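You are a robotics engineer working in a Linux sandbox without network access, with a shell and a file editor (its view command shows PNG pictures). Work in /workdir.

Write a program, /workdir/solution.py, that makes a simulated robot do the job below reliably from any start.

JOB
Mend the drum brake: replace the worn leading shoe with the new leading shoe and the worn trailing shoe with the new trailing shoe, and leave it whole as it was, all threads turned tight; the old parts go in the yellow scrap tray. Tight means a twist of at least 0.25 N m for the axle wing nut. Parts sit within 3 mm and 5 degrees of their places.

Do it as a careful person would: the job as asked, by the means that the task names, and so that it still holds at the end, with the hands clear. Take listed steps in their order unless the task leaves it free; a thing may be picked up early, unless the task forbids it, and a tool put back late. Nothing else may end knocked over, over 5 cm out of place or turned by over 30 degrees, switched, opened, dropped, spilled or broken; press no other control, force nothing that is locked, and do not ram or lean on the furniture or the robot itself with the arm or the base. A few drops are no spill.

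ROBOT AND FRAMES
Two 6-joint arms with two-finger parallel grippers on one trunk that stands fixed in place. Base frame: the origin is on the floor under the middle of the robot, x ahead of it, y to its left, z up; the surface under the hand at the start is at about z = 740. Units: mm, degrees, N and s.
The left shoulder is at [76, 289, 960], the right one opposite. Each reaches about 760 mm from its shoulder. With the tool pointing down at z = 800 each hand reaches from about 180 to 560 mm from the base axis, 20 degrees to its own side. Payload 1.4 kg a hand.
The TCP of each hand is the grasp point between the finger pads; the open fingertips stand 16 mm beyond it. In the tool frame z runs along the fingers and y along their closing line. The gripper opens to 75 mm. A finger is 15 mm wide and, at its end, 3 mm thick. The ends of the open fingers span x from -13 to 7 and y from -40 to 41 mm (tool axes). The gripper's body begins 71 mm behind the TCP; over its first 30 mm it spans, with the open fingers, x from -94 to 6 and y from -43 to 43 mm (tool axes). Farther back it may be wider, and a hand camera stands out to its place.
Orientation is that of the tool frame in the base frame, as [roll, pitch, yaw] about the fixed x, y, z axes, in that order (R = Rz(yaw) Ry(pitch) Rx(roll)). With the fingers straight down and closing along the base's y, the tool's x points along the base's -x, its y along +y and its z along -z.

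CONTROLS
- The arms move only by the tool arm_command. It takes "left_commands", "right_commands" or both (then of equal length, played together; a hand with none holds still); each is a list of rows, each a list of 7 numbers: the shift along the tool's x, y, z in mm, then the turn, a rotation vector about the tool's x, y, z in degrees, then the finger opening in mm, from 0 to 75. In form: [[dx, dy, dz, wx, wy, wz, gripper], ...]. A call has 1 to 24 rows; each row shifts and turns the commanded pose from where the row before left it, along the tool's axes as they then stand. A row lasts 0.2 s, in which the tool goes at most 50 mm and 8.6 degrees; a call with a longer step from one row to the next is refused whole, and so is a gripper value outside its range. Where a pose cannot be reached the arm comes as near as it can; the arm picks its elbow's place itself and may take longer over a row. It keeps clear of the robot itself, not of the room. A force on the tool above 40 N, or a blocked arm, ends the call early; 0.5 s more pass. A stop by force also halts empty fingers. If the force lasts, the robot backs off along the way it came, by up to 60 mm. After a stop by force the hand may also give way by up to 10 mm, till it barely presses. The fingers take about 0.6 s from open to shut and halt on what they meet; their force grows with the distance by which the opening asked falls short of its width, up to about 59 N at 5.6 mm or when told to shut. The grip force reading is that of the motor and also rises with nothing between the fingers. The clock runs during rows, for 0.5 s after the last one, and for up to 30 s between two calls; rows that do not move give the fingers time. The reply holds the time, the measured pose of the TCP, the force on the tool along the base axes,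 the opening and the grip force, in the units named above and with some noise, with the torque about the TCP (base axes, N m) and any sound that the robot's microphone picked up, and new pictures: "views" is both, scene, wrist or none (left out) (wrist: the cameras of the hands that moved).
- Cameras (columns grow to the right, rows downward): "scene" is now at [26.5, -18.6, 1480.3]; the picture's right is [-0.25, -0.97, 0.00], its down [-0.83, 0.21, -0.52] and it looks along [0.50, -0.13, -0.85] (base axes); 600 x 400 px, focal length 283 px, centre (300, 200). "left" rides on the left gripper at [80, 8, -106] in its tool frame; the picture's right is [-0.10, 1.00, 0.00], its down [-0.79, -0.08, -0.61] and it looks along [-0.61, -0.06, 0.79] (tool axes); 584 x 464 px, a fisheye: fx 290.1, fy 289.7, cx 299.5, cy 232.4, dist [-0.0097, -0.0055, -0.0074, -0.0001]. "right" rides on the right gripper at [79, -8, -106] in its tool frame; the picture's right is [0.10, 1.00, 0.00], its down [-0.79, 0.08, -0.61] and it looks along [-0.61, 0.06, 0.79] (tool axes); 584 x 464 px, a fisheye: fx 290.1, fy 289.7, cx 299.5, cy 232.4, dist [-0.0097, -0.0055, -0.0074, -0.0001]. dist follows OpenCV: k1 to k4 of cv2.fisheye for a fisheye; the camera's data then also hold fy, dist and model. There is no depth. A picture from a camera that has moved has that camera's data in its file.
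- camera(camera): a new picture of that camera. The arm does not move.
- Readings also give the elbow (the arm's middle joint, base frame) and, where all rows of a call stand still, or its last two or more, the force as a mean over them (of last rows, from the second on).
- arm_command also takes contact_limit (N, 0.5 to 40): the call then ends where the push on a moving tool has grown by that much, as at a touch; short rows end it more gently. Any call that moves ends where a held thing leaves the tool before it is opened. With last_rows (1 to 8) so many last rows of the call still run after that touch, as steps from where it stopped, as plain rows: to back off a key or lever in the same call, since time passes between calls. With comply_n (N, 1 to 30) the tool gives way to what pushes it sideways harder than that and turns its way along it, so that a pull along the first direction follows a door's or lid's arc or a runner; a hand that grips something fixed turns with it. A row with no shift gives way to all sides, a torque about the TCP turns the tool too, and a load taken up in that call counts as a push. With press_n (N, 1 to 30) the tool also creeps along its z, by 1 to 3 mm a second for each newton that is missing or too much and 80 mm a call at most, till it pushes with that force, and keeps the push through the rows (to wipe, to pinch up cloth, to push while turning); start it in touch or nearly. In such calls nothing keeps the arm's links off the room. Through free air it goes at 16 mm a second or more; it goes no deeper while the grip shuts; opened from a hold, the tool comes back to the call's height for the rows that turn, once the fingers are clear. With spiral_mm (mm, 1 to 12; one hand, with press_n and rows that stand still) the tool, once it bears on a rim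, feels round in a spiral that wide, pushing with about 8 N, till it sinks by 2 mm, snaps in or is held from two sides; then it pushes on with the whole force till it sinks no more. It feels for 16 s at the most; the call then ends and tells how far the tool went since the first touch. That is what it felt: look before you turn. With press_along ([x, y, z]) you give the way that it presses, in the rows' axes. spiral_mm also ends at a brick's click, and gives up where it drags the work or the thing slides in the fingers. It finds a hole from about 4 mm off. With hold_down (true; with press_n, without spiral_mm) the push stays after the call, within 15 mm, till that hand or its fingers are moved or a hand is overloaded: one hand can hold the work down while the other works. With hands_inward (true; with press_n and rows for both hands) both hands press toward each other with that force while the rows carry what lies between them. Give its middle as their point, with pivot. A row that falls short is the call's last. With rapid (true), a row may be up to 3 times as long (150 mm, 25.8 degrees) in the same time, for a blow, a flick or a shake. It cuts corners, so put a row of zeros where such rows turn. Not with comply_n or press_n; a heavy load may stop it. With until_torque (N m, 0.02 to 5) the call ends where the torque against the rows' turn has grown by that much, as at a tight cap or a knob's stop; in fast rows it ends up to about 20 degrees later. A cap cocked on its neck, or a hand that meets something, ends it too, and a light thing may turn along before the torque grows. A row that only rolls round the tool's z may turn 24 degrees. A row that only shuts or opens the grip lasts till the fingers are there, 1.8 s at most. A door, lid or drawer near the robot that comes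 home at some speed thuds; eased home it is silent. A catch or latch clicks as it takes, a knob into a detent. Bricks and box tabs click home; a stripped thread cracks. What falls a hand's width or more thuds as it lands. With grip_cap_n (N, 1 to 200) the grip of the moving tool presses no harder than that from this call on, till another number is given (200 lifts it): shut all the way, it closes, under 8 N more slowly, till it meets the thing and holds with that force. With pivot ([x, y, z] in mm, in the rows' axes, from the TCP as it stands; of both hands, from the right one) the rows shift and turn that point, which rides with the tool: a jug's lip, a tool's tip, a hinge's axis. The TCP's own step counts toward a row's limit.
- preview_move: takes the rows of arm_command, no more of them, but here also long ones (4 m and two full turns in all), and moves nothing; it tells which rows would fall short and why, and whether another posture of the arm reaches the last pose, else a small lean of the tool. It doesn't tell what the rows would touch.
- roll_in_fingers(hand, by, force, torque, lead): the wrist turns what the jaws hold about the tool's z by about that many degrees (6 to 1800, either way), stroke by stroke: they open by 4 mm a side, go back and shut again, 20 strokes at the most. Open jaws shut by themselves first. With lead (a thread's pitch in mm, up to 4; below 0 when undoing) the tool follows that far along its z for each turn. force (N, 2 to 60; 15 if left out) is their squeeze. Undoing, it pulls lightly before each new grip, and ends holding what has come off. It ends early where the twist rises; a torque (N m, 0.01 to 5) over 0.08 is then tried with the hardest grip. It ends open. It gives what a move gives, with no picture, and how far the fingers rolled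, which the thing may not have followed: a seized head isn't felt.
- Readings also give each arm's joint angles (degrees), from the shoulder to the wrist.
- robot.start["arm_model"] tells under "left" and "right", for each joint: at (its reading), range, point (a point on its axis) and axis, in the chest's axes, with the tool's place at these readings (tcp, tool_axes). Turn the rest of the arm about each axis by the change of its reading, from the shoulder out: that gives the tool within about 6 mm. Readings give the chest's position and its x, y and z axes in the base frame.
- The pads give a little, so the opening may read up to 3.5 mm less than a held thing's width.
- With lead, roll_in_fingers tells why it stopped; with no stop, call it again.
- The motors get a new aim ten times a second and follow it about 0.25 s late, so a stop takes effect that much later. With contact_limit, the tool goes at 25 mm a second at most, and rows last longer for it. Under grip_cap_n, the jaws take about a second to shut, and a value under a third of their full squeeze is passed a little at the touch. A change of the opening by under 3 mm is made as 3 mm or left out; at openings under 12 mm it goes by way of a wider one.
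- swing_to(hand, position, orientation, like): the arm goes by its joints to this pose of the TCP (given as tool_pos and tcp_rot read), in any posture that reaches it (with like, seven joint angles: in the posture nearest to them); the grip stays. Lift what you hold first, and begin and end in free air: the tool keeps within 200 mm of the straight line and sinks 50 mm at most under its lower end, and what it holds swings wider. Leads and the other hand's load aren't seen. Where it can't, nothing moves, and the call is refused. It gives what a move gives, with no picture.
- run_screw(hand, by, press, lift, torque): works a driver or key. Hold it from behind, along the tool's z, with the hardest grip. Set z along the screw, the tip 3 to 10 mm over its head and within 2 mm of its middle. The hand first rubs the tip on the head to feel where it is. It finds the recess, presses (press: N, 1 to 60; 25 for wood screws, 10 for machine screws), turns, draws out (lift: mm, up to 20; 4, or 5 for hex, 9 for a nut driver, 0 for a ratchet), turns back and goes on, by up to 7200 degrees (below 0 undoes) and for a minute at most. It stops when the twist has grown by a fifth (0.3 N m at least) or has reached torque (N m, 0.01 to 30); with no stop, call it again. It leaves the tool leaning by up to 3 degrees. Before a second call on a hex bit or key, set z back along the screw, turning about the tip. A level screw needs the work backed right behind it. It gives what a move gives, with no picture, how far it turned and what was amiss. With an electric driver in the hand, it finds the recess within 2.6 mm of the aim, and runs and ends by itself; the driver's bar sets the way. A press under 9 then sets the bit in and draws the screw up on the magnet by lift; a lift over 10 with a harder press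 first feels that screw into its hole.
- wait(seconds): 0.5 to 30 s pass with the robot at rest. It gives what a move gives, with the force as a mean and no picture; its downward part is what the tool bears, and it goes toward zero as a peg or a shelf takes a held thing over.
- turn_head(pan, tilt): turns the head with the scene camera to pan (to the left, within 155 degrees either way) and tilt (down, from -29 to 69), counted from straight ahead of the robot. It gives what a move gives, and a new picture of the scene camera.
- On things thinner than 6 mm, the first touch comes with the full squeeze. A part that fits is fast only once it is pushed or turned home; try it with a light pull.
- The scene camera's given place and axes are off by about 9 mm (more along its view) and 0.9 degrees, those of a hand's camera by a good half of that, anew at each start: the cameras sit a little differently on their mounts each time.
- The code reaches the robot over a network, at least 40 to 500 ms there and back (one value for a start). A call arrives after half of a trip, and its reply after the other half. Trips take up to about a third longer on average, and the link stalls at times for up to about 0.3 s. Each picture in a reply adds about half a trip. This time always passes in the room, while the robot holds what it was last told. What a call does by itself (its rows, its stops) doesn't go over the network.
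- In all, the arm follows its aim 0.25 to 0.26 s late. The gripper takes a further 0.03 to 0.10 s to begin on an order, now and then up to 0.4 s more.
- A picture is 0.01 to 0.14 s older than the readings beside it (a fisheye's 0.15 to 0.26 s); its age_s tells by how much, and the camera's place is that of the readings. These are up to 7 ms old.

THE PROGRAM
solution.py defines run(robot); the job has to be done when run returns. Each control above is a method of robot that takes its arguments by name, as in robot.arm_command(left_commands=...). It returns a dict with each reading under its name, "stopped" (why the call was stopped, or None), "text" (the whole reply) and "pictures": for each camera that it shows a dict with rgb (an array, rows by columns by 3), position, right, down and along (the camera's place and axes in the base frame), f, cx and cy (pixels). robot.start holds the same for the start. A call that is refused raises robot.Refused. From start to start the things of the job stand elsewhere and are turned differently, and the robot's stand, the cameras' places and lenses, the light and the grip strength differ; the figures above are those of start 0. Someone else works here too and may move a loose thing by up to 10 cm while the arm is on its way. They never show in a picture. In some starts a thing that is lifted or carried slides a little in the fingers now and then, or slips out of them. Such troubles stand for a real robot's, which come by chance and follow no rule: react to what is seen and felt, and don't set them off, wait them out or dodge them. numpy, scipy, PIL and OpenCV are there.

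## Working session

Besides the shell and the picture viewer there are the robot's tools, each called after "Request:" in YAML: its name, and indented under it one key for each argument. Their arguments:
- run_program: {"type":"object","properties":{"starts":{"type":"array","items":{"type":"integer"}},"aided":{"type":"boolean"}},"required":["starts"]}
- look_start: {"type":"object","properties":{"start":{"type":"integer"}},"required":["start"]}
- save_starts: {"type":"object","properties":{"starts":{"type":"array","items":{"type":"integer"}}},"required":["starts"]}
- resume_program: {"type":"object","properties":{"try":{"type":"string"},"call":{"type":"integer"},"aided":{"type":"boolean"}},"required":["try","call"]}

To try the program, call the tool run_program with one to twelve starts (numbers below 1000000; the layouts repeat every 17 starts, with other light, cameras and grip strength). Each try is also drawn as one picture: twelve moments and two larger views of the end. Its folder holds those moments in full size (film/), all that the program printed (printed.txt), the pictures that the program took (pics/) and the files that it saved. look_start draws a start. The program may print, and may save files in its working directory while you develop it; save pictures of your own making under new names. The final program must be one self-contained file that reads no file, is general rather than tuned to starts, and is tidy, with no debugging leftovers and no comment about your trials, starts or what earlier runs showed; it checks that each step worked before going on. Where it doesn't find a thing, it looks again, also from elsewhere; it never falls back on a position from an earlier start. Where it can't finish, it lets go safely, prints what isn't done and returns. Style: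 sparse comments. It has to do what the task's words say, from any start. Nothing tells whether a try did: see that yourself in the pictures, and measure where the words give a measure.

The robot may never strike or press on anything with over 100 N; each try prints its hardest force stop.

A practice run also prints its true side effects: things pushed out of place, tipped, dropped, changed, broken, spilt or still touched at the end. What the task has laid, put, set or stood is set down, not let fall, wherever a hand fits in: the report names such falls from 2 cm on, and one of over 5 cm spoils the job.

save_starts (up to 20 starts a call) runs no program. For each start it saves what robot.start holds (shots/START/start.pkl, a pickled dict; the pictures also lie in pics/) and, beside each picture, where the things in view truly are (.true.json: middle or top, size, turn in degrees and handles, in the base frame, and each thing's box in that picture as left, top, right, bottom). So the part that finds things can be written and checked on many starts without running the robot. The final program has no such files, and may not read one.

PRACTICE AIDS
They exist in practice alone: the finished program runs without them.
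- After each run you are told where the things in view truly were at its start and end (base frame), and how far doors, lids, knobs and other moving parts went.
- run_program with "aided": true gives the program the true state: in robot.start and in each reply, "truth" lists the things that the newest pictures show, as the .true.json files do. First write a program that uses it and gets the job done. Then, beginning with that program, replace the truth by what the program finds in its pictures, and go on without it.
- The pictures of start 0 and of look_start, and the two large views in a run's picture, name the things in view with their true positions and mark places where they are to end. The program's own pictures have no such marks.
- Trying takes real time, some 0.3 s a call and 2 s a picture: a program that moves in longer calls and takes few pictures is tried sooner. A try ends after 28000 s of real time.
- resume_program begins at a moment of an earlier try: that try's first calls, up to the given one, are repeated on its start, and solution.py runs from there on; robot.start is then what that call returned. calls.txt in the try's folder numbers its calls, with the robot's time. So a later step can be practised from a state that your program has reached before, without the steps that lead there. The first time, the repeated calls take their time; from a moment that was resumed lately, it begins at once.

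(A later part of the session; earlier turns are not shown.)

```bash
        """Measure the turn and the height of the nut on its axle."""
        if not self.look(hand, self.brake):
            raise Mishap('the brake has moved')
        T, support = self.measure(hand, self.nut, self.nut.seat, [0.4, 0.4, 2, 1, 1, 90], range(-90, 90, 6))
        note('nut', support, between(self.nut.seat, T))
        if support < 0.4:
            raise Mishap('the nut is not seen')
        self.nut.seat = pose([0, 0, T[2, 3]], rot(z=yaw_of(T)))

    def face_nut(self, hand):
        """Bring the open fingers down round the nut; returns the lean that the strokes need."""
        centre = self.brake.pose @ pose([0, 0, NUT_Z + THREAD], rot(z=self.azimuth(hand, self.brake)))
        grasp = self.choose(hand, lambda lean: self.nut_grasp(0, lean), *[centre @ pose(R=rot(z=a)) for a in (-55, 55)])
        lean = 180 - tilt_of(grasp)
        hand.grip = 70
        self.approach(hand, self.brake, lambda: pose(self.nut.pose[:3, 3], centre[:3, :3]) @ grasp, 25)
        self.read_nut(hand)
        return lean

    def stroke(self, hand, way, lean, force, **options):
        """A quarter turn, by the hub or by the tips of the wings; tells whether it was the hub."""
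        def at(yaw):
            return pose(self.nut.pose[:3, 3]) @ self.nut_grasp(yaw, lean)

        def arc(a, b):
            return [at(yaw) for yaw in np.linspace(a, b, 2 + int(abs(a - b) / 15))[1:]]

        middle, wing = bearing(self.brake.pose[:3, 3] - hand.base), yaw_of(self.nut.pose)
        start = middle - 10 * way + wrap(wing - middle + 10 * way, 90)
        by_hub = abs(wrap(start - wing, 180)) < 45
        hand.go(*arc(heading(hand.pose), start), turn=16, within=2.5, rapid=True)
        if abs(hand.set_grip(0, force) - (17.7 if by_hub else 46.5)) > 3:
            hand.set_grip(70)
            raise Mishap('the grip on the nut is wrong')
        before = heading(hand.pose)
        stopped = hand.follow(arc(start, middle + 46 * way), **options)
        turn = heading(hand.pose) - before
        self.nut.seat = self.nut.seat @ pose([0, 0, turn * PITCH / 360], rot(z=turn))
        note('stroke', by_hub, round(turn), hand.width, hand.force, hand.reply[hand.side + '_moment'], stopped)
        return by_hub, stopped

    def unscrew(self):
        hand = self.use(self.near)
        lean = self.face_nut(hand)
        for count in range(1, 41):
            by_hub, _ = self.stroke(hand, 1, lean, 40)
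            if by_hub and self.nut.seat[2, 3] > NUT_Z + THREAD - 0.7:
                low = hand.pose
                hand.go(hand.eased(raised(low, 12), 2), step=2)
                note('pull', hand.pose[2, 3] - low[2, 3])
                if hand.pose[2, 3] > low[2, 3] + 7:
                    self.nut.seat = raised(self.nut.seat, hand.pose[2, 3] - low[2, 3])
                    return self.lift(hand, self.nut, 8)
                hand.go(low, step=3)
            hand.set_grip(70)
            if count % 3 == 0:
                self.read_nut(hand)
        raise Trouble('the nut does not come off')

    def remove_nut(self):
        self.park(self.near, 45)

    def fit_nut(self):
        hand = self.use(self.near)
        yaw = min((0, 180), key=lambda a: abs(wrap(a - self.azimuth(hand, self.nut))))
        home = pose([0, 0, NUT_Z + THREAD], rot(z=self.azimuth(hand, self.brake) - yaw))
        grasp = self.choose(hand, lambda lean: self.nut_grasp(yaw, lean), self.brake.pose @ raised(home, 20))
        self.pick(hand, self.nut, lambda: grasp, 45, 40, 17.7, 20)
        aim, height = self.insert(hand, home, [0, 0, 0], AXLE_TOP - NUT_Z - THREAD, 3.5, 2.5)
        hand.go(aim(-2), step=2)
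        note('home', height())
        self.nut.seat = home
        self.release(hand, 70)
        self.mount(self.nut)

    def tighten(self):
        hand = self.use(self.near)
        lean = self.face_nut(hand)
        for count in range(1, 41):
            if self.nut.seat[2, 3] < NUT_Z + 1.2:
                return
            self.stroke(hand, -1, lean, 20)
            hand.set_grip(70)
            if count % 3 == 0:
                self.read_nut(hand)

    # ------------------------------------------------------------ the drum

    def drum_grasp(self, hand):
        yaw = self.azimuth(hand, self.brake)
        return self.choose(hand, lambda lean: pinch([0, 0, 43], yaw, lean, 4.6), self.brake.pose @ raised(self.drum.seat, 85))

    def remove_drum(self):
        hand = self.use(self.near)
        grasp = self.drum_grasp(hand)
        self.pick(hand, self.drum, lambda: grasp, 75, 200, 53.5, 85)
        self.park(hand, 75)

    def fit_drum(self):
        hand = self.use(self.near)
        grasp = self.drum_grasp(hand)
        self.pick(hand, self.drum, lambda: grasp, 75, 200, 53.5, 20)
        aim, height = self.insert(hand, self.drum.seat, [0, 0, 11], 68, 4, 3)
        hand.go(aim(-2), step=3)
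        note('home', height())
        self.release(hand, 75)
        self.mount(self.drum)

    # ------------------------------------------------------------ the spring

    def remove_spring(self):
        hand = self.use(self.near)
        grasp = self.choose(hand, lambda lean: pinch([0, 0, -4.2], 0, lean, 1), raised(self.spring.pose, 25))
        self.pick(hand, self.spring, lambda: grasp, 56, 30, 45, 22)
        self.park(hand, 58)

    def fit_spring(self):
        hand = self.use(self.near)
        grasp = self.choose(hand, lambda lean: pinch([HOLE[0], 0, -4], 0, lean, 4), self.brake.pose @ raised(self.spring.seat, 25))
        self.pick(hand, self.spring, lambda: grasp, 75, 30, 63.5, 20)
        aim, height = self.insert(hand, self.spring.seat, [HOLE[0], 0, 0], 6.3, 2, 1.5)
        hand.go(aim(0), step=1)
        note('home', height())
        self.release(hand, 69)
        self.mount(self.spring)
        self.look(hand, self.brake)
        note('seated', *self.measure(hand, self.spring, self.spring.seat, [2, 2, 3, 6, 6, 4]))

    # ------------------------------------------------------------ the shoes

    def shoe_grasp(self, hand, side):
        yaw = 0.7 * self.azimuth(hand, self.brake)
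        return self.choose(hand, lambda lean: pinch([*polar(47.9, yaw + 90 * side), 1.5], yaw, lean, 5.5),
                           self.brake.pose @ pose([0, 0, SHOE_Z + 28]))

    def scrap_shoe(self, side):
        hand, shoe = self.use(self.right), self.worn[side]
        grasp = self.shoe_grasp(hand, side)
        self.pick(hand, shoe, lambda: grasp, 21, 200, 7.3, 28)

        def place():
            flip = 180 * (abs(self.azimuth(hand, self.tray)) > 110)
            return self.tray.pose @ pose([0, 0, 4], rot(z=flip)) @ pose([0, 14 * side, 0]) @ shoe.rest

        self.approach(hand, self.tray, lambda: place() @ inv(hand.in_hand), 70)
        hand.go(raised(place() @ inv(hand.in_hand), 12), step=12)
        hand.go(raised(place() @ inv(hand.in_hand), -3), step=2)
        self.release(hand, 21)
        shoe.put(place(), 4, 2, 2, 4)
        self.look(hand, shoe)

    def fit_shoe(self, side):
        hand, shoe, eye = self.use(self.left), self.new[side], np.r_[EYE * [1, side], 0]
        grasp = self.shoe_grasp(hand, side)
        self.pick(hand, shoe, lambda: grasp, 21, 200, 7.3, 20)

        def swung(angle):
            return turned(shoe.seat, rot(z=-side * angle), eye)

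        aim, height = self.insert(hand, swung(2), eye, 19, 3.5, 2.5)
        hand.go(aim(-1), step=2)
        note('home', height())
        hand.go(self.brake.pose @ swung(-1) @ inv(hand.in_hand), turn=0.6)
        self.release(hand, 21)
        self.mount(shoe)
        self.look(hand, self.brake)
        T, support = self.measure(hand, shoe, shoe.seat, [2, 2, 3, 3, 3, 4])
        note('seated', between(shoe.seat, T), support)


def note(*args):
    pass


E
cat > dev/debug.py <<'E'


# ================================================================ development hooks
import pickle, time, os, traceback
np.set_printoptions(precision=1, suppress=True, linewidth=200)
_n = [0]
_last = {}
CALLS = [0]
ROBOT = [None]


def note(*args):
    print('   ', *[round(float(a), 2) if isinstance(a, float) else between(np.eye(4), a) if np.shape(a) == (4, 4) else a for a in args], '@%d' % CALLS[0])


def overlay(pic, shape, M, others=(), tag=''):
    P, kind, uv, n = pic.edges(shape, M, others)
    lo, hi = (uv.min(0), uv.max(0)) if len(P) else (np.zeros(2), np.array([584, 464]))
    size = max(120, (hi - lo).max() + 50)
    sc = 560 / size
    o = (lo + hi) / 2 - size / 2
    im = cv2.warpAffine(pic.rgb, np.array([[sc, 0, -o[0] * sc], [0, sc, -o[1] * sc]]), (560, 560), flags=cv2.INTER_CUBIC)
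    im = np.clip(im * (200 / max(np.percentile(im, 97), 60)), 0, 255).astype(np.uint8)
    if len(P):
        off, st = pic.match(kind, uv, n, 2)
        for p, g in zip(uv, (st > 1.8) & (abs(off) < 0.9)):
            cv2.circle(im, tuple(np.round((p - o) * sc * 16).astype(int)), 15, (0, 255, 0) if g else (255, 0, 0), -1, cv2.LINE_AA, 4)
    im = np.ascontiguousarray(im[::-1, ::-1, ::-1])
    cv2.putText(im, tag, (4, 30), 0, 0.45, (0, 255, 255), 1)
    return im


_best = best_fit


def best_fit(pic, shape, prior, spread, others=(), *a, **kw):
    fit = _best(pic, shape, prior, spread, others, *a, **kw)
    _last.update(fit=fit, pic=pic, shape=shape, prior=prior, spread=spread, others=others)
    return fit


def _report(kind, hand, name, T=None):
    fit = _last['fit']
    _n[0] += 1
    tag = '%d %s %s %s sup %.2f sh %.2f d %s' % (_n[0], hand.side[0], kind, name, fit.support, fit.share, between(_last['prior'], fit.pose))
    print('  ', tag, *(() if T is None else ('at', T[:3, 3] - [0, 0, TABLE], rotvec(T[:3, :3]))), '@%d' % CALLS[0])
    cv2.imwrite('ov%03d.jpg' % _n[0], overlay(_last['pic'], _last['shape'], fit.pose, _last['others'], tag))


def _wrap(cls, name, after):
    f = getattr(cls, name)

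    def g(*a, **kw):
        r = f(*a, **kw)
        after(r, *a)
        return r
    setattr(cls, name, g)


_wrap(Hand, 'locate', lambda r, h, thing, *a: _report('see' if r else 'MISS', h, thing.name, thing.pose))
_wrap(Hand, 'inspect', lambda r, h, *a: _report('held' if r else 'NOTHELD', h, h.held.name, h.pose @ h.in_hand))
_wrap(Job, 'measure', lambda r, job, h, part, *a: _report('meas', h, part.name))
_wrap(Hand, 'calibrate', lambda r, h, *a: note('cal', h.side, r, h.mount[:3, 3]))
_wrap(Job, 'choose', lambda r, *a: note('lean', round(180 - tilt_of(r))))
_wrap(Job, 'lift', lambda r, job, h, *a: note('width', h.width))
_search = search


def search(pic, camera, thing, *a, **kw):
    t = time.time()
    T = _search(pic, camera, thing, *a, **kw)
    note('search', thing.name, T if T is not None else 'NONE', '%.0fs' % (time.time() - t))
    return T


class Spy:
    def __init__(self, robot):
        self._r = robot
        self.truth = {t['name']: t for t in robot.start.get('truth', [])}
        self.start, self.t = robot.start, 0

    def __getattr__(self, name):
        f = getattr(self._r, name)
        if name == 'Refused':
            return f

        def call(**kw):
            rep = f(**kw)
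            CALLS[0] += 1
            self.t = rep.get('t', self.t)
            pickle.dump((CALLS[0], name, kw, {k: v for k, v in rep.items() if k != 'pictures'}), open('log.pkl', 'ab'))
            self.truth.update({t['name']: t for t in rep.get('truth', [])})
            extra = {k: v for k, v in rep.items() if v is not None and not k.startswith(('left_', 'right_', 'chest', 'head', 'stopped in')) and k not in ('text', 't', 'truth', 'pictures', 'taken', 'stops so far') and 'joints allow' not in k}
            if extra:
                print('  !! call', CALLS[0], name, extra)
            return rep
        return call


def tr(*names):
    for k, t in ROBOT[0].truth.items():
        if any(n in k for n in names) and 'centre' in t:
            print('    truth', t['name'], t['centre'], 'yaw', t['yaw'], 'tilt', t['tilt'], t['foot_top_z'])


def objects(job):
    return [job, job.belief, *job.hands, job.brake, job.tray, job.board, job.nut, job.drum, job.spring, *job.shoes]


def save(job, k):
    obs = objects(job)

    class P(pickle.Pickler):
        def persistent_id(self, o):
            return next((i for i, x in enumerate(obs) if x is o), None)
    skip = ('robot', 'shape', 'twin', 'picture', 'reply', 'rest', 'radius', 'weight')
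    with open('st%02d_%d.pkl' % (k, CALLS[0]), 'wb') as f:
        P(f).dump([{a: v for a, v in o.__dict__.items() if a not in skip} for o in obs])


def begin(robot):
    """Returns the job and the first step to do."""
    robot = ROBOT[0] = Spy(robot)
    if robot.start['t'] < 1:
        return Job(robot), 0
    path = open('/workdir/dev/resume.txt').read().strip()
    robot.start = pickle.load(open('/workdir/shots/0/start.pkl', 'rb'))
    job = Job(robot)
    obs = objects(job)

    class U(pickle.Unpickler):
        def persistent_load(self, i):
            return obs[i]
    for o, d in zip(obs, U(open(path, 'rb')).load()):
        o.__dict__.update(d)
    job.dress()
    k, CALLS[0] = map(int, path.split('/st')[-1][:-4].split('_'))
    rep = robot.wait(seconds=0.5)
    for h in job.hands:
        h.note(rep)
    return job, k


def play(job, first, last=99):
    for k, (name, step) in list(enumerate(job.steps()))[first:last]:
        print('STEP', k, name, '@%d' % CALLS[0], 't %.0f' % ROBOT[0].t)
        try:
            job.attempt(step) if hasattr(job, 'attempt') else step()
        except (Trouble, Mishap) as e:
            print('FAILED', k, name, repr(e), '@%d' % CALLS[0])
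            tr('')
            return False
        save(job, k + 1)
    return True
E
cat > dev/all.py <<'E'


def run(robot):
    job, first = begin(robot)
    play(job, first, int(open('/workdir/dev/last.txt').read()))
    tr('')
E
sed -i "s/self.pictures = \[Picture(robot.start\['pictures'\]\[side\])\]/self.picture = Picture(robot.start['pictures'][side])/; s/self.pictures\[0\].place/self.picture.place/" src/p4_robot.py
sed -i 's/heading(hand.in_hand if False else inv(hand.in_hand))/heading(inv(hand.in_hand))/' src/p5_task.py
echo 99 > dev/last.txt; dev/build.sh dev/all.py
cat > dev/reach.py <<'E'
import pickle,json,io,contextlib
exec(''.join(open('/workdir/src/'+f).read() for f in sorted(__import__('os').listdir('/workdir/src'))))
class Rb: pass
for k in range(17):
    r=Rb(); r.start=pickle.load(open('/workdir/shots/%d/start.pkl'%k,'rb')); j=Job(r)
    T={}
    for c in('scene','left','right'):
        d=json.load(open('/workdir/shots/%d/pics/000_%s.true.json'%(k,c)))
        for t in (d if isinstance(d,list) else d['things']): T[t['name']]=t
    def P(n,z=740): t=T[n]; return pose([*t['centre'][:2],z],rot(z=t['yaw']+90))
    j.brake.put(P('brake back plate'),1); j.tray.put(P('yellow scrap tray'),1); j.board.put(P('brake parts board'),1)
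    for s,n in((-1,'new leading shoe'),(1,'new trailing shoe')): j.new[s].put(P(n if n in T else 'brake parts board',758),1)
    h=j.near=min(j.hands,key=lambda hand: norm(j.brake.pose[:3,3]-hand.base))
    ln=lambda g:round(180-tilt_of(g))
    centre=j.brake.pose@pose([0,0,NUT_Z+THREAD],rot(z=j.azimuth(h,j.brake)))
    out=[ln(j.choose(h,lambda lean:j.nut_grasp(0,lean),*[centre@pose(R=rot(z=a)) for a in(-55,55)])),ln(j.drum_grasp(h)),ln(j.choose(h,lambda lean:pinch([0,0,-4],0,lean,1),raised(j.spring.pose,25)))]
    out+=[[ln(j.shoe_grasp(H,s)) for s in(-1,1)] for H in j.hands]
    for p in(j.drum,j.spring,j.nut): j.spots[p]=j.free_spot(h,p)
    print(k,h.side,out,[T[:2,3].astype(int).tolist() for T in j.spots.values()])
E
python3 dev/reach.py
```

```text
0 right [20, 20, 20, [20, 20], [20, 20]] [[314, -30], [388, -180], [228, 90]]
1 left [24, 22, 20, [20, 20], [20, 22]] [[344, 20], [248, -100], [328, 150]]
2 left [20, 20, 20, [20, 20], [26, 32]] [[354, 70], [278, -70], [228, 50]]
3 right [20, 20, 20, [30, 24], [20, 20]] [[324, -80], [248, 70], [208, -30]]
4 right [20, 20, 20, [30, 24], [20, 20]] [[324, -80], [358, -250], [258, 60]]
5 left [20, 20, 20, [20, 20], [20, 24]] [[314, 60], [228, -80], [338, 190]]
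6 left [20, 20, 20, [20, 20], [20, 22]] [[324, 40], [238, -100], [338, 170]]
7 right [20, 20, 20, [30, 28], [20, 20]] [[344, -40], [338, -180], [248, 50]]
8 left [20, 20, 20, [20, 20], [20, 26]] [[304, 80], [218, -60], [338, 200]]
9 left [22, 22, 20, [20, 20], [20, 22]] [[334, 10], [228, -90], [328, 140]]
10 left [20, 20, 20, [20, 20], [22, 26]] [[324, 70], [218, -20], [208, -130]]
11 left [20, 20, 20, [20, 20], [28, 34]] [[344, 90], [268, -50], [218, 40]]
12 left [20, 20, 20, [20, 20], [20, 22]] [[334, 20], [338, 160], [238, -70]]
13 left [22, 22, 20, [20, 20], [20, 22]] [[334, 20], [228, -80], [328, 150]]
14 left [20, 20, 20, [20, 20], [20, 20]] [[304, 30], [218, -130], [328, 160]]
15 right [20, 20, 20, [24, 20], [20, 20]] [[324, -110], [268, 70], [218, -40]]
16 left [20, 20, 20, [20, 20], [26, 30]] [[344, 70], [268, -70], [218, 40]]
```

Request:
run_program:
  starts: [8,3]
  aided: true

```text
start 8: the program ran to its end; ended at 1308 s after 689 calls; force stops 0; side effects: none; picture: runs/022_start8/film.png
truly, at the start (base frame, mm): brake back plate middle [485.0, 77.0, 798.0], turned -90.0 degrees; new leading shoe middle [381.0, 373.0, 755.0], turned -4.0 degrees; new trailing shoe middle [475.0, 328.0, 758.0], turned 90.0 degrees; brake drum middle [485.0, 77.0, 807.0], turned -90.0 degrees; axle wing nut middle [485.0, 77.0, 849.0], turned -90.0 degrees; tray top [435.0, -164.0, 744.0], turned -107.0 degrees; yellow scrap tray middle [435.0, -164.0, 757.0], turned -107.0 degrees; brake parts board middle [545.0, 342.0, 749.0], turned -90.0 degrees
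truly, at the end (base frame, mm): brake back plate middle [485.0, 77.0, 798.0], turned -90.0 degrees; brake drum middle [485.0, 77.0, 807.0], turned -90.0 degrees; axle wing nut middle [485.0, 77.0, 850.0], turned 110.0 degrees; worn leading shoe middle [418.0, -202.0, 753.0], turned -107.0 degrees; worn trailing shoe middle [442.0, -127.0, 753.0], turned 73.0 degrees; tray top [435.0, -164.0, 744.0], turned -107.0 degrees; yellow scrap tray middle [435.0, -164.0, 757.0], turned -107.0 degrees; brake parts board middle [545.0, 342.0, 749.0], turned -90.0 degrees; drum brake leaflet middle [825.0, 62.0, 873.0], turned -92.0 degrees
.2  0.1 -0.  -0.2 -0.2  3.3] @635
    nut 0.81 [-0.2  0.1 -0.  -0.2 -0.2  3.3] @635
    stroke True -93 18.2 [-0.4  0.2 -0.1] [0.03, -0.01, 0.04] False @638
    stroke False -90 47.2 [ 0.3 -0.4 -0.1] [-0.03, -0.03, 0.02] False @642
    stroke True -89 18.2 [ 1.2 -0.7  1.2] [0.0, 0.02, 0.03] False @647
   125 l see brake sup 0.76 sh 0.92 d [-0.1  0.3  0.  -0.   0.1  0.1] at [496.6  62.1  -0.3] [-0.3  0.1 -0.9] @650
   126 l meas nut sup 0.80 sh 1.00 d [ 0.   0.1  0.1 -0.1  0.1  4.4] @650
    nut 0.8 [ 0.   0.1  0.1 -0.1  0.1  4.4] @650
    stroke False -95 47.2 [ 0.3 -0.5  0.8] [0.03, 0.0, 0.04] False @653
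    stroke True -90 18.2 [-0.6 -0.5  0.3] [0.03, -0.06, 0.06] False @657
    stroke False -90 47.2 [-0.3 -0.6 -0.2] [-0.02, -0.03, 0.02] False @661
   127 l see brake sup 0.79 sh 0.90 d [ 0.   0.2 -0.2  0.  -0.  -0. ] at [496.6  62.1  -0.3] [-0.3  0.1 -0.9] @664
   128 l meas nut sup 0.83 sh 0.97 d [ 0.2 -0.  -0.1  0.2  0.3  4. ] @664
    nut 0.83 [ 0.2 -0.  -0.1  0.2  0.3  4. ] @664
    stroke True -94 18.2 [-2.2  0.4  0.4] [0.05, -0.05, 0.03] False @669
    stroke False -90 47.2 [-2.   0.2 -0.4] [0.08, 0.03, 0.05] False @673
    stroke True -90 18.2 [-2.6  0.1  0.3] [0.0, -0.07, 0.04] False @677
   129 l see brake sup 0.78 sh 0.92 d [ 0.1 -0.2 -0.  -0.1 -0.   0. ] at [496.6  62.1  -0.3] [-0.3  0.1 -0.9] @680
   130 l meas nut sup 0.76 sh 0.95 d [-0.  -0.1 -0.   0.3 -0.2  2.3] @680
    nut 0.76 [-0.  -0.1 -0.   0.3 -0.2  2.3] @680
    stroke False -93 47.2 [ 0.8 -1.5  0.6] [-0.03, 0.21, 0.01] False @684
    stroke True -90 18.2 [-1.6  1.1  0. ] [0.01, -0.05, 0.02] False @688
    truth brake back plate [485.0, 77.0, 798.0] yaw -90.0 tilt 0 [740.0, 856.0]
    truth new leading shoe [485.0, 50.0, 785.0] yaw -89.0 tilt 0 [776.0, 794.0]
    truth new trailing shoe [484.0, 103.0, 785.0] yaw 90.0 tilt 180 [776.0, 794.0]
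    truth brake drum [485.0, 77.0, 807.0] yaw -90.0 tilt 0 [777.0, 837.0]
    truth axle wing nut [485.0, 77.0, 850.0] yaw 110.0 tilt 0 [838.0, 862.0]
    truth yellow scrap tray [435.0, -164.0, 757.0] yaw -107.0 tilt 0 [740.0, 775.0]
    truth brake parts board [545.0, 342.0, 749.0] yaw -90.0 tilt 0 [740.0, 759.0]
    truth drum brake leaflet [825.0, 62.0, 873.0] yaw -92.0 tilt 0 [740.0, 1005.0]
    truth worn leading shoe [418.0, -202.0, 753.0] yaw -107.0 tilt 0 [744.0, 762.0]
    truth worn trailing shoe [442.0, -127.0, 753.0] yaw 73.0 tilt 180 [744.0, 762.0]
    truth red horseshoe spring [489.0, 76.0, 785.0] yaw -89.0 tilt 0 [780.0, 791.0]

start 3: the program ran to its end; ended at 470 s after 198 calls; force stops 0; side effects: none; picture: runs/022_start3/film.png
truly, at the start (base frame, mm): brake back plate middle [506.0, -80.0, 798.0], turned -91.0 degrees; new leading shoe middle [477.0, 144.0, 758.0], turned -91.0 degrees; new trailing shoe middle [478.0, 227.0, 758.0], turned 89.0 degrees; brake drum middle [506.0, -80.0, 807.0], turned -91.0 degrees; axle wing nut middle [506.0, -80.0, 849.0], turned -91.0 degrees; tray top [436.0, -314.0, 744.0], turned -104.0 degrees; yellow scrap tray middle [436.0, -314.0, 757.0], turned -104.0 degrees; brake parts board middle [549.0, 240.0, 749.0], turned -91.0 degrees
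truly, at the end (base frame, mm): brake back plate middle [506.0, -80.0, 798.0], turned -91.0 degrees; new leading shoe middle [477.0, 144.0, 758.0], turned -91.0 degrees; new trailing shoe middle [478.0, 227.0, 758.0], turned 89.0 degrees; brake drum middle [506.0, -80.0, 807.0], turned -91.0 degrees; axle wing nut middle [200.0, -105.0, 748.0], turned -108.0 degrees; tray top [436.0, -314.0, 744.0], turned -104.0 degrees; yellow scrap tray middle [436.0, -314.0, 757.0], turned -104.0 degrees; brake parts board middle [549.0, 240.0, 749.0], turned -91.0 degrees; drum brake leaflet middle [827.0, -51.0, 873.0], turned -91.0 degrees
can': 'row 1 (row 1: joint 4 at its end (1 is at the shoulder); short by 33.0 mm and 1.0 degrees)'}
  !! call 180 arm_command {'right hand out of reach, approached as far as the arm can': 'row 1 (row 1: joint 4 at its end (1 is at the shoulder); short by 32.0 mm and 1.0 degrees)'}
  !! call 181 arm_command {'right hand out of reach, approached as far as the arm can': 'row 1 (row 1: joint 4 at its end (1 is at the shoulder); short by 35.0 mm and 1.0 degrees)'}
  !! call 182 arm_command {'right hand out of reach, approached as far as the arm can': 'row 1 (row 1: joint 4 at its end (1 is at the shoulder); short by 35.0 mm and 1.0 degrees)'}
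  !! call 183 arm_command {'right hand out of reach, approached as far as the arm can': 'row 1 (row 1: joint 4 at its end (1 is at the shoulder); short by 36.0 mm and 1.0 degrees)'}
   32 r see brake sup 0.91 sh 0.49 d [ 2.9  2.8  3.9  0.  -0.   0.1] at [505.6 -82.3  -0.3] [ 0.  -0.1 -1.1] @185
  !! call 186 arm_command {'right hand out of reach, approached as far as the arm can': 'row 1 (row 1: joint 4 at its end (1 is at the shoulder); short by 35.0 mm and 1.0 degrees)'}
FAILED 3 take off the drum Mishap('the grip on the drum is wrong') @198
    truth brake back plate [506.0, -80.0, 798.0] yaw -91.0 tilt 0 [740.0, 856.0]
    truth new leading shoe [477.0, 144.0, 758.0] yaw -91.0 tilt 0 [749.0, 767.0]
    truth new trailing shoe [478.0, 227.0, 758.0] yaw 89.0 tilt 180 [749.0, 767.0]
    truth brake drum [506.0, -80.0, 807.0] yaw -91.0 tilt 0 [777.0, 837.0]
    truth axle wing nut [200.0, -105.0, 748.0] yaw -108.0 tilt 126 [734.0, 763.0]
    truth yellow scrap tray [436.0, -314.0, 757.0] yaw -104.0 tilt 0 [740.0, 775.0]
    truth brake parts board [549.0, 240.0, 749.0] yaw -91.0 tilt 0 [740.0, 759.0]
    truth drum brake leaflet [827.0, -51.0, 873.0] yaw -91.0 tilt 0 [740.0, 1005.0]
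    truth brake back plate [506.0, -80.0, 798.0] yaw -91.0 tilt 0 [740.0, 856.0]
    truth new leading shoe [477.0, 144.0, 758.0] yaw -91.0 tilt 0 [749.0, 767.0]
    truth new trailing shoe [478.0, 227.0, 758.0] yaw 89.0 tilt 180 [749.0, 767.0]
    truth brake drum [506.0, -80.0, 807.0] yaw -91.0 tilt 0 [777.0, 837.0]
    truth axle wing nut [200.0, -105.0, 748.0] yaw -108.0 tilt 126 [734.0, 763.0]
    truth yellow scrap tray [436.0, -314.0, 757.0] yaw -104.0 tilt 0 [740.0, 775.0]
    truth brake parts board [549.0, 240.0, 749.0] yaw -91.0 tilt 0 [740.0, 759.0]
    truth drum brake leaflet [827.0, -51.0, 873.0] yaw -91.0 tilt 0 [740.0, 1005.0]
```

```bash
cd /workdir; grep -v "stroke \|^    nut " runs/022_start8/printed.txt | cut -c1-170 | head -190
```

```text
STEP 0 find the things @0 t 0
    search brake [489.8  79.7 737.2   0.3   0.6  -0.1] 8s @3
    search tray [ 437.1 -161.2  736.1    0.6    2.8  -17.8] 2s @3
    search board [547.7 340.6 747.7   0.3   0.3  -0.7] 3s @3
    cal right 0.93 [  78.    -6.9 -103.6] @6
   1 r see brake sup 0.86 sh 1.00 d [-5.3  7.6  0.4  2.   0.   1.5] at [485.3  74.1  -0. ] [ 0.  -0.   0.6] @6
    cal right 0.89 [  77.8   -7.3 -103.7] @9
   2 r see tray sup 0.93 sh 1.00 d [ -6.8 -10.3   3.8   0.1   0.2   1.4] at [ 429.2 -167.9    0.2] [  0.   0. -17.] @9
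    cal left 0.98 [  80.2    7.1 -106. ] @13
   3 l see brake sup 0.93 sh 1.00 d [-17.7  19.5  -4.9   2.5   5.3  -1.4] at [497.6  72.5  -0.1] [ 0.1  0.  -0.8] @13
    cal left 0.98 [  80.2    7.3 -106. ] @16
   4 l see board sup 0.94 sh 0.88 d [ 9.2 -4.3 -0.3 -0.3  0.6 -0.2] at [557.  338.3   0. ] [-0.1  0.1 -0.7] @16
    search new leading shoe [367.7 372.9 747.2  -7.6  -9.2  85.5] 10s @19
   5 l see new leading shoe sup 0.87 sh 1.00 d [ 0.2 -0.1 -1.1 -1.4 -0.8  0.1] at [367.9 373.1   6.2] [ -8.1 -10.9  85.5] @19
    search new trailing shoe [488.1 298.6 753.3   1.4  -0.9  -0.8] 10s @22
   6 l see new trailing shoe sup 0.93 sh 1.00 d [-0.  -0.   0.1  0.  -0.   0. ] at [488.  298.6  13.4] [ 1.4 -0.9 -0.8] @22
STEP 1 unscrew the nut @22 t 56
    lean 20 @22
   7 l see brake sup 0.94 sh 0.87 d [ 0.8 -0.4 -1.5 -0.  -0.2  0.2] at [497.6  73.2  -0.2] [ 0.1 -0.1 -0.6] @25
   8 l see brake sup 0.91 sh 0.87 d [ 0.1  0.2 -0.1 -0.1 -0.  -0. ] at [497.6  73.2  -0.2] [ 0.1 -0.1 -0.6] @29
   9 l see brake sup 0.91 sh 0.87 d [-0.   0.1  0.   0.   0.   0. ] at [497.6  73.2  -0.2] [ 0.1 -0.1 -0.6] @31
   10 l meas nut sup 0.74 sh 0.95 d [  0.1   0.2   0.3   0.5   0.  -90.2] @31
   11 l see brake sup 0.90 sh 0.92 d [ 0.9  2.8  0.5  0.7 -0.   0. ] at [498.1  72.8  -0.2] [ 0.1 -0.1 -0.6] @45
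   12 l meas nut sup 0.76 sh 0.96 d [-0.2  0.   0.  -0.1 -0.5  0.2] @45
   13 l see brake sup 0.91 sh 0.94 d [ 0.5  0.4  0.2  0.1 -0.  -0. ] at [498.1  72.8  -0.2] [ 0.1 -0.1 -0.6] @59
   14 l meas nut sup 0.63 sh 0.94 d [ 0.   0.1 -0.  -0.2 -0.2 -5. ] @59
   15 l see brake sup 0.91 sh 0.94 d [ 0.   0.2 -0.  -0.   0.   0.1] at [498.1  72.8  -0.2] [ 0.1 -0.1 -0.6] @74
   16 l meas nut sup 0.81 sh 1.00 d [-0.  -0.   0.   0.2 -0.1 -3.1] @74
   17 l see brake sup 0.91 sh 0.94 d [-0.  -0.   0.2  0.  -0.1 -0. ] at [498.1  72.8  -0.2] [ 0.1 -0.1 -0.6] @88
   18 l meas nut sup 0.82 sh 1.00 d [ 0.   0.1 -0.   0.2  0.1 -0.3] @88
   19 l see brake sup 0.90 sh 0.94 d [ 0.2  0.1 -0.1 -0.   0.   0. ] at [498.1  72.8  -0.2] [ 0.1 -0.1 -0.6] @103
   20 l meas nut sup 0.74 sh 1.00 d [-0.2  0.1 -0.  -0.1 -0.6 -0.5] @103
   21 l see brake sup 0.92 sh 0.91 d [-0.5 -0.2 -0.2  0.   0.  -0.1] at [498.1  72.8  -0.2] [ 0.1 -0.1 -0.6] @117
   22 l meas nut sup 0.79 sh 1.00 d [ 0.   0.1 -0.3  0.   0.3 -2.9] @117
   23 l see brake sup 0.91 sh 0.93 d [ 0.1  0.1  0.1  0.1 -0.   0.1] at [498.1  72.8  -0.2] [ 0.1 -0.1 -0.6] @133
   24 l meas nut sup 0.82 sh 1.00 d [ 0.1 -0.1  0.4  0.1  0.2 -1.4] @133
    pull 0.32 @137
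    pull 0.45 @149
   25 l see brake sup 0.91 sh 0.96 d [-0.2 -0.2  0.   0.   0.1  0. ] at [498.1  72.8  -0.2] [ 0.1 -0.1 -0.6] @153
   26 l meas nut sup 0.76 sh 1.00 d [ 0.1 -0.  -0.  -0.3  0.3 -0.7] @153
    pull 7.3 @161
   27 l held nut sup 0.76 sh 0.82 d [ 0.7 -0.  -0.1 -1.4  0.1 -2.7] at [498.9  73.5 119.3] [-1.3 -0.3 15.6] @164
    width 18.2 @164
STEP 2 lay the nut aside @164 t 362
   28 l held nut sup 0.72 sh 0.84 d [ 0.4 -0.1 -0.1 -0.9  0.4  0.6] at [340.8 206.1  22. ] [ -0.5   0.6 -21.5] @168
   29 l see nut sup 0.84 sh 1.00 d [-2.2 12.5 -5.9 -0.5 -0.1 -1.3] at [339.3 205.1  -1.1] [ -0.7  -0.1 -23.5] @174
STEP 3 take off the drum @174 t 379
    lean 20 @174
   30 l see brake sup 0.97 sh 0.90 d [-4.  -8.1  3.5 -0.6  0.5 -0.2] at [497.5  67.6  -0.1] [ 0.1 -0.1 -0.7] @177
   31 l see brake sup 0.91 sh 0.94 d [-0.1 -0.9 -0.2 -0.1 -0.   0.1] at [497.5  67.6  -0.1] [ 0.  -0.1 -0.7] @185
   32 l held drum sup 0.95 sh 0.89 d [ 0.5 -0.   0.1  0.2  0.1  0.3] at [494.2  70.  119.6] [ 0.6  0.9 -0.4] @192
    width 53.5 @192
   33 l held drum sup 0.96 sh 0.89 d [ 0.2 -0.1 -0.  -0.1 -0.1 -0.2] at [315.7  78.2  22.8] [  0.2   0.4 -15. ] @196
   34 l see drum sup 0.99 sh 0.98 d [-2.6 12.  -2.   0.  -0.  -0.4] at [314.6  76.4  -0.6] [ -0.1  -0.  -15.3] @202
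STEP 4 take out the spring @202 t 426
    lean 20 @202
   35 l see brake sup 0.84 sh 0.92 d [1.3 1.3 1.8 0.2 0.  0.1] at [497.7  65.1  -0.1] [ 0.  -0.1 -0.7] @205
   36 l see brake sup 0.82 sh 0.96 d [-0.6 -2.9 -0.1 -0.1 -0.2 -0.2] at [497.8  64.8  -0.1] [-0.1 -0.  -0.6] @212
   37 l held spring sup 0.76 sh 0.95 d [-0.9 -0.2  0.4 -0.8  0.8 -1.3] at [495.8  65.1  66.6] [-0.6  1.2 -1.9] @221
    width 44.9 @221
   38 l held spring sup 0.97 sh 0.95 d [ 0.5 -0.  -0.4  0.5 -0.3  1.1] at [232.7 -64.   26.3] [  7.    8.9 -65.5] @225
   39 l see spring sup 0.98 sh 1.00 d [-7.3 14.1  2.  -0.5  0.8 -0.9] at [232.9 -63.8   7. ] [  6.4  10.6 -67.5] @231
STEP 5 scrap the worn leading shoe @231 t 475
    lean 20 @232
   40 r see brake sup 0.82 sh 0.96 d [-0.3  0.1 -0.3 -0.1  0.2  0.2] at [496.1  62.5  -0.2] [-0.1 -0.  -0.5] @235
   41 r see brake sup 0.80 sh 0.96 d [-0.3  0.2  0.3  0.1  0.1 -0.1] at [496.1  62.5  -0.2] [-0.1 -0.  -0.6] @240
   42 r held worn leading shoe sup 0.82 sh 0.76 d [ 1.6 -0.7 -0.2  0.4 -0.2 -1.7] at [498.   62.7  75.4] [ 0.6 -0.5 -2.2] @248
    width 7.3 @248
   43 r held worn leading shoe sup 0.87 sh 0.76 d [ 0.4  0.3 -0.4 -0.  -0.  -0.1] at [ 429.7 -194.3  161.1] [ -0.2  -0.  -17.9] @251
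   44 r see tray sup 0.85 sh 0.60 d [ 3.3  0.6 -3.  -0.4 -0.5  0. ] at [ 433.4 -179.1    0.2] [ -0.   -0.  -17.6] @251
   45 r held worn leading shoe sup 0.86 sh 0.76 d [ 0.2  0.1 -0.2 -0.1 -0.1  0.1] at [ 430.6 -192.6   84.4] [  0.2  -0.2 -17.7] @254
   46 r see tray sup 0.78 sh 0.83 d [-1.8  1.4  2.  -0.  -0.1 -0. ] at [ 433.6 -178.7    0.2] [ -0.   -0.  -17.7] @254
   47 r see worn leading shoe sup 0.85 sh 0.91 d [-0.4 -0.9 -4.  -0.3 -0.  -0.2] at [ 428.8 -192.4   10.4] [ -0.3   0.1 -17.8] @261
STEP 6 fit the new leading shoe @261 t 526
    lean 20 @262
   48 l see new leading shoe sup 0.89 sh 1.00 d [-1.4  2.3 -2.2 -1.   0.6  0. ] at [369.4 366.1   6.5] [ -8.9 -11.1  85.5] @265
   49 l see new leading shoe sup 0.91 sh 0.92 d [-1.9 -2.7 -1.4 -0.3  0.3 -0.1] at [369.8 365.4   6.3] [ -9.8 -11.2  85.5] @272
   50 l held new leading shoe sup 0.90 sh 0.76 d [ 0.9 -1.3 -0.1  0.2 -0.1 -0.6] at [370.  367.4  25.5] [ -9.3 -11.1  85.1] @280
    width 7.3 @280
   51 l held new leading shoe sup 0.94 sh 0.75 d [-0.   0.   0.2  0.  -0.3 -0.1] at [500.8  66.7 171.1] [-0.4 -1.1  1.8] @283
   52 l see brake sup 0.88 sh 0.83 d [-2.6 -1.   1.2 -0.4 -0.   0. ] at [496.4  62.2  -0.2] [-0.1  0.  -0.6] @283
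   53 l held new leading shoe sup 0.87 sh 0.76 d [ 0.5 -0.2 -0.3 -0.  -0.1 -0.2] at [496.6  62.1  76.7] [0.  0.1 1.2] @291
   54 l see brake sup 0.89 sh 0.94 d [-0.9 -0.9 -0.6  0.1 -0.2  0.1] at [496.3  62.2  -0.2] [-0.1  0.  -0.6] @291
   55 l held new leading shoe sup 0.87 sh 0.75 d [-0.1  0.1  0.1  0.1 -0.1  0.2] at [495.7  61.7  67.6] [-0.2  0.1  1.4] @295
   56 l see brake sup 0.88 sh 0.94 d [ 0.1 -0.3  0.   0.  -0.1 -0. ] at [496.3  62.2  -0.2] [-0.1  0.  -0.6] @295
    touch -7.05 @300
    home 0.77 @301
   57 l see brake sup 0.88 sh 0.96 d [ 1.1  1.6  0.2 -0.3 -0.  -0.1] at [496.3  62.2  -0.2] [-0.1  0.  -0.6] @307
   58 l meas new leading shoe sup 0.93 sh 0.85 d [ 0.6 -0.1 -0.2  0.1 -0.1 -0.3] @307
    seated [ 0.6 -0.1 -0.2  0.1 -0.1 -0.3] 0.93 @307
STEP 7 scrap the worn trailing shoe @307 t 602
    lean 26 @308
   59 r see brake sup 0.84 sh 0.89 d [ 0.1 -1.1  0.8 -0.2  0.5 -0. ] at [496.3  62.2  -0.2] [-0.1  0.  -0.7] @311
   60 r see brake sup 0.80 sh 0.95 d [ 0.5 -0.8  0.3  0.1 -0.  -0.2] at [496.3  62.1  -0.2] [-0.1  0.  -0.7] @314
   61 r held worn trailing shoe sup 0.75 sh 0.79 d [ 0.7  0.6  0.3 -0.1 -0.8 -0.9] at [495.8  61.9  71.3] [-0.3 -0.6 -1.5] @321
    width 7.6 @321
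   62 r held worn trailing shoe sup 0.79 sh 0.79 d [ 0.1  0.1  0.1 -0.1  0.   0.1] at [ 437.7 -166.5  162.5] [ -0.4   0.2 -17.9] @324
   63 r see tray sup 0.89 sh 0.63 d [ 2.1  0.3  1.1  0.2  0.  -0.4] at [ 434.3 -179.     0.4] [ -0.   -0.  -17.9] @324
   64 r held worn trailing shoe sup 0.79 sh 0.79 d [ 0.2  0.  -0.1  0.  -0.2  0. ] at [ 439.1 -165.8   85.1] [  0.1  -0.2 -17.9] @327
   65 r see tray sup 0.90 sh 0.68 d [ 0.6  0.8 -1.6  0.1  0.6  0.1] at [ 434.3 -179.1    0.4] [  0.    0.  -17.9] @327
   66 r see worn trailing shoe sup 0.80 sh 0.93 d [-0.4 -1.4 -3.3  0.  -1.  -0.1] at [ 438.  -166.7   10.9] [ -0.1  -1.  -18. ] @334
STEP 8 fit the new trailing shoe @334 t 650
    lean 20 @335
   67 l see new trailing shoe sup 0.94 sh 1.00 d [ 0.2 -2.1  0.4 -0.6  0.5  0.4] at [489.7 291.   14.1] [ 0.8 -0.6 -1. ] @338
   68 l see new trailing shoe sup 0.86 sh 0.88 d [ 0.2 -1.1  0.5  0.   0.5 -0. ] at [489.5 290.9  14.4] [ 0.6 -0.4 -1.1] @347
   69 l held new trailing shoe sup 0.86 sh 0.74 d [-0.8  0.3 -0.  -0.8  0.3 -1.3] at [487.4 291.5  31.9] [-0.1  0.  -2.4] @357
    width 7.3 @357
   70 l held new trailing shoe sup 0.91 sh 0.74 d [ 0.  -0.2 -0.1 -0.3  0.  -0.1] at [496.8  69.9 167.5] [-0.6 -0.  -3.5] @360
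   71 l see brake sup 0.92 sh 0.74 d [-0.4  3.1 -1.4  0.5  0.  -0.3] at [496.4  62.7  -0.2] [-0.1  0.  -0.9] @360
   72 l held new trailing shoe sup 0.91 sh 0.74 d [-0.3  0.2  0.3  0.   0.  -0.1] at [496.6  65.9  78.2] [ 0.1 -0.  -3. ] @367
   73 l see brake sup 0.92 sh 0.87 d [-0.6 -1.5 -0.3 -0.2 -0.2  0. ] at [496.4  62.6  -0.2] [-0.2  0.  -0.9] @367
   74 l held new trailing shoe sup 0.92 sh 0.74 d [-0.  -0.   0.1 -0.1 -0.   0. ] at [495.4  64.5  67.7] [-0.3  0.3 -2.8] @374
   75 l see brake sup 0.89 sh 0.89 d [ 0.5  0.7  0.  -0.   0.   0. ] at [496.4  62.6  -0.2] [-0.2  0.  -0.9] @374
    touch -8.65 @380
    home 0.18 @381
   76 l see brake sup 0.89 sh 0.96 d [ 0.   0.8 -0.1  0.3 -0.1  0.1] at [496.4  62.6  -0.2] [-0.2  0.  -0.9] @387
   77 l meas new trailing shoe sup 0.96 sh 0.89 d [-0.1 -0.1  0.3 -0.2 -0.2 -0.1] @387
    seated [-0.1 -0.1  0.3 -0.2 -0.2 -0.1] 0.96 @387
STEP 9 refit the spring @387 t 733
    lean 20 @387
   78 l see spring sup 0.98 sh 1.00 d [-3.   1.6  1.9  0.1  0.1 -0.1] at [234.5 -62.3   8.3] [  6.3  10.6 -67.9] @390
   79 l see spring sup 0.96 sh 1.00 d [ 0.7 -0.8 -0.1  0.2  0.1 -0.2] at [234.4 -62.5   8.3] [  6.3  10.6 -68. ] @399
   80 l held spring sup 0.87 sh 0.92 d [ 0.7 -0.3 -0.5 -0.2 -0.4 -0.1] at [230.3 -57.6  21.8] [  6.5  11.2 -68.2] @411
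    width 64.4 @411
   81 l held spring sup 0.62 sh 0.90 d [-1.3 -0.   0.7 -0.4  1.1 -0.8] at [495.2  71.8 164.9] [-0.6  1.1 -2.3] @414
   82 l see brake sup 0.87 sh 1.00 d [ 0.7  0.5 -1.1 -0.2  0.2  0.1] at [496.5  62.5  -0.2] [-0.2  0.  -1. ] @414
   83 l held spring sup 0.64 sh 0.89 d [-0.1 -0.1 -0.  -0.   0.7 -0.2] at [496.7  64.1  70.3] [-0.4  0.6 -1.2] @420
   84 l see brake sup 0.83 sh 0.92 d [-1.1 -2.8 -0.2 -0.1 -0.1 -0.2] at [496.5  62.4  -0.3] [-0.2  0.1 -1. ] @420
   85 l held spring sup 0.61 sh 0.89 d [-0.3  0.1  0.3  0.2  0.1  0.1] at [496.2  62.3  61.3] [-0.1  0.2 -0.9] @429
   86 l see brake sup 0.80 sh 0.89 d [ 0.2  0.5  0.1 -0.1  0.   0.1] at [496.5  62.4  -0.3] [-0.2  0.  -1. ] @429
    touch -1.69 @433
    spiral -1.72 @434
    spiral -1.62 @435
   87 l held spring sup 0.64 sh 0.89 d [-0.3  0.1 -0.2 -0.2 -0.9  0.8] at [496.   62.8  58.1] [-0.4 -0.5  0.1] @440
   88 l see brake sup 0.76 sh 0.88 d [ 0.2  0.4  0.4 -0.1 -0.2  0. ] at [496.5  62.4  -0.3] [-0.2  0.  -1. ] @440
    touch 2.03 @449
    spiral 1.91 @450
    spiral 2.32 @451
   89 l held spring sup 0.65 sh 0.90 d [ 0.3 -0.2  0.   0.7  0.6 -0.7] at [497.   62.5  59.1] [ 0.6  0.9 -1.7] @454
   90 l see brake sup 0.76 sh 0.88 d [-0.3 -0.9  0.2 -0.1 -0.1 -0.1] at [496.5  62.4  -0.3] [-0.2  0.  -1. ] @454
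    touch 2.42 @457
    spiral 2.18 @458
    spiral 2.41 @459
   91 l held spring sup 0.61 sh 0.89 d [ 0.  -0.   0.1 -0.5  0.5 -0.1] at [497.   62.7  59.6] [-0.6  0.7 -1. ] @463
   92 l see brake sup 0.74 sh 0.88 d [-0.  -0.3  0.4 -0.  -0.1 -0.1] at [496.5  62.4  -0.3] [-0.2  0.  -1. ] @463
    touch -2.31 @467
    home 3.94 @468
   93 l see brake sup 0.81 sh 0.97 d [-0.5  0.2 -0.   0.1  0.  -0. ] at [496.5  62.4  -0.3] [-0.2  0.  -1. ] @473
   94 l meas spring sup 0.87 sh 0.91 d [-0.  -0.1  0.1 -0.3  0.1  0.5] @473
    seated [-0.  -0.1 49.7 -0.3  0.1  0.5] 0.87 @473
STEP 10 refit the drum @473 t 889
    lean 20 @473
   95 l see drum sup 1.00 sh 1.00 d [-0.5  3.  -0.3  0.2  0.2  0.1] at [312.6  74.8  -0.9] [ -0.4   0.2 -15.5] @476
   96 l see drum sup 0.99 sh 1.00 d [ 0.1 -1.2 -0.3  0.1 -0.2  0. ] at [312.5  74.7  -0.9] [ -0.5   0.2 -15.5] @483
   97 l held drum sup 0.97 sh 0.88 d [ 0.5  0.3 -0.4 -0.  -0.   0.2] at [310.   77.4  17.9] [ -0.2   0.8 -15.2] @490
    width 53.5 @490
   98 l held drum sup 0.90 sh 0.88 d [-0.1  0.1  0.1  0.  -0.1  0. ] at [496.2  68.5 135.7] [-0.   0.3 -1. ] @493
   99 l see brake sup 0.92 sh 0.39 d [ 2.1  0.1  1.4  0.  -0.4  0.3] at [496.5  62.2  -0.3] [-0.3  0.1 -0.9] @493
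   100 l held drum sup 0.90 sh 0.88 d [-0.1  0.  -0.   0.   0.1  0. ] at [497.3  65.4 120.5] [-0.4  0.2 -0.6] @500
   101 l see brake sup 0.91 sh 0.38 d [-0.1  0.3  0.1  0.  -0.1 -0. ] at [496.5  62.2  -0.3] [-0.3  0.1 -0.9] @500
   102 l held drum sup 0.93 sh 0.88 d [-0.  -0.  -0.1 -0.   0.  -0.1] at [497.3  62.9 108.8] [-0.3 -0.1 -1. ] @505
   103 l see brake sup 0.94 sh 0.35 d [-0.6 -1.8 -0.4 -0.1 -0.  -0.1] at [496.5  62.2  -0.3] [-0.3  0.1 -0.9] @505
    touch -6.78 @510
    home 5.81 @512
STEP 11 put on the nut @515 t 958
    lean 20 @515
   104 l see nut sup 0.72 sh 1.00 d [-1.4  2.2 -2.1 -0.2  0.3 -0.2] at [340.7 205.5  -1.7] [ -0.7   0.1 -23.9] @518
   105 l see nut sup 0.70 sh 1.00 d [ 1.4  0.  -0.3 -0.1  0.2  0. ] at [340.9 205.4  -1.8] [ -0.7   0.1 -23.8] @525
   106 l held nut sup 0.80 sh 0.83 d [-0.2 -0.1  0.1 -1.8 -0.5  1.3] at [340.3 206.7  17.3] [ -2.8  -0.2 -22.5] @532
    width 17.8 @532
   107 l held nut sup 0.73 sh 0.82 d [ 0.2 -0.5 -0.1  0.1  0.2 -1.1] at [502.7  67.6 157.7] [ -0.2  -0.7 -29.7] @535
   108 l see brake sup 0.96 sh 0.88 d [-0.8 -0.2  0.6 -0.4  0.3  0. ] at [496.5  62.1  -0.3] [-0.3  0.1 -0.9] @535
   109 l held nut sup 0.72 sh 0.82 d [ 0.3  0.  -0.2 -0.5 -0.3  0.9] at [497.6  64.4 129.8] [ -0.8   0.  -27.6] @542
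   110 l see brake sup 0.97 sh 0.92 d [-0.3 -0.5 -0.   0.   0.   0. ] at [496.5  62.1  -0.3] [-0.3  0.1 -0.9] @542
   111 l held nut sup 0.62 sh 0.81 d [-0.3  1.  -0.2  3.3 -2.4 -1.3] at [497.4  64.2 119.8] [  2.3  -3.2 -29.7] @550
   112 l see brake sup 0.95 sh 0.88 d [ 0.1 -0.2 -0.  -0.   0.  -0. ] at [496.5  62.1  -0.3] [-0.3  0.1 -0.9] @550
    touch -4.46 @558
    home 1.59 @559
STEP 12 tighten the nut @562 t 1029
    lean 20 @562
   113 l see brake sup 0.97 sh 0.90 d [ 0.1 -0.3  0.2 -0.1 -0.1 -0. ] at [496.5  62.1  -0.3] [-0.3  0.1 -0.9] @565
   114 l see brake sup 0.96 sh 0.86 d [-0.5  0.1 -0.2 -0.   0.   0. ] at [496.5  62.1  -0.3] [-0.3  0.1 -0.9] @572
   115 l see brake sup 0.96 sh 0.86 d [-0.  0. -0. -0.  0.  0.] at [496.5  62.1  -0.3] [-0.3  0.1 -0.9] @574
   116 l meas nut sup 0.76 sh 1.00 d [ 0.  -0.3  0.3  0.1 -0.  -0.7] @574
   117 l see brake sup 0.79 sh 0.93 d [ 0.1 -1.5  0.2 -0.5  0.1  0.1] at [496.6  62.1  -0.3] [-0.3  0.1 -0.9] @591
   118 l meas nut sup 0.78 sh 1.00 d [ 0.   0.1  0.1 -0.3  0.2  3.8] @591
   119 l see brake sup 0.79 sh 0.91 d [-0.2  0.8 -0.   0.   0.1  0.1] at [496.6  62.1  -0.3] [-0.3  0.1 -0.9] @605
   120 l meas nut sup 0.83 sh 1.00 d [ 0.2 -0.1  0.   0.3  0.2  3.1] @605
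   121 l see brake sup 0.81 sh 0.92 d [ 0.3  0.4  0.1  0.1 -0.   0.1] at [496.6  62.1  -0.3] [-0.3  0.1 -0.9] @619
   122 l meas nut sup 0.84 sh 1.00 d [-0.  -0.2  0.   0.1 -0.2  2.3] @619
```

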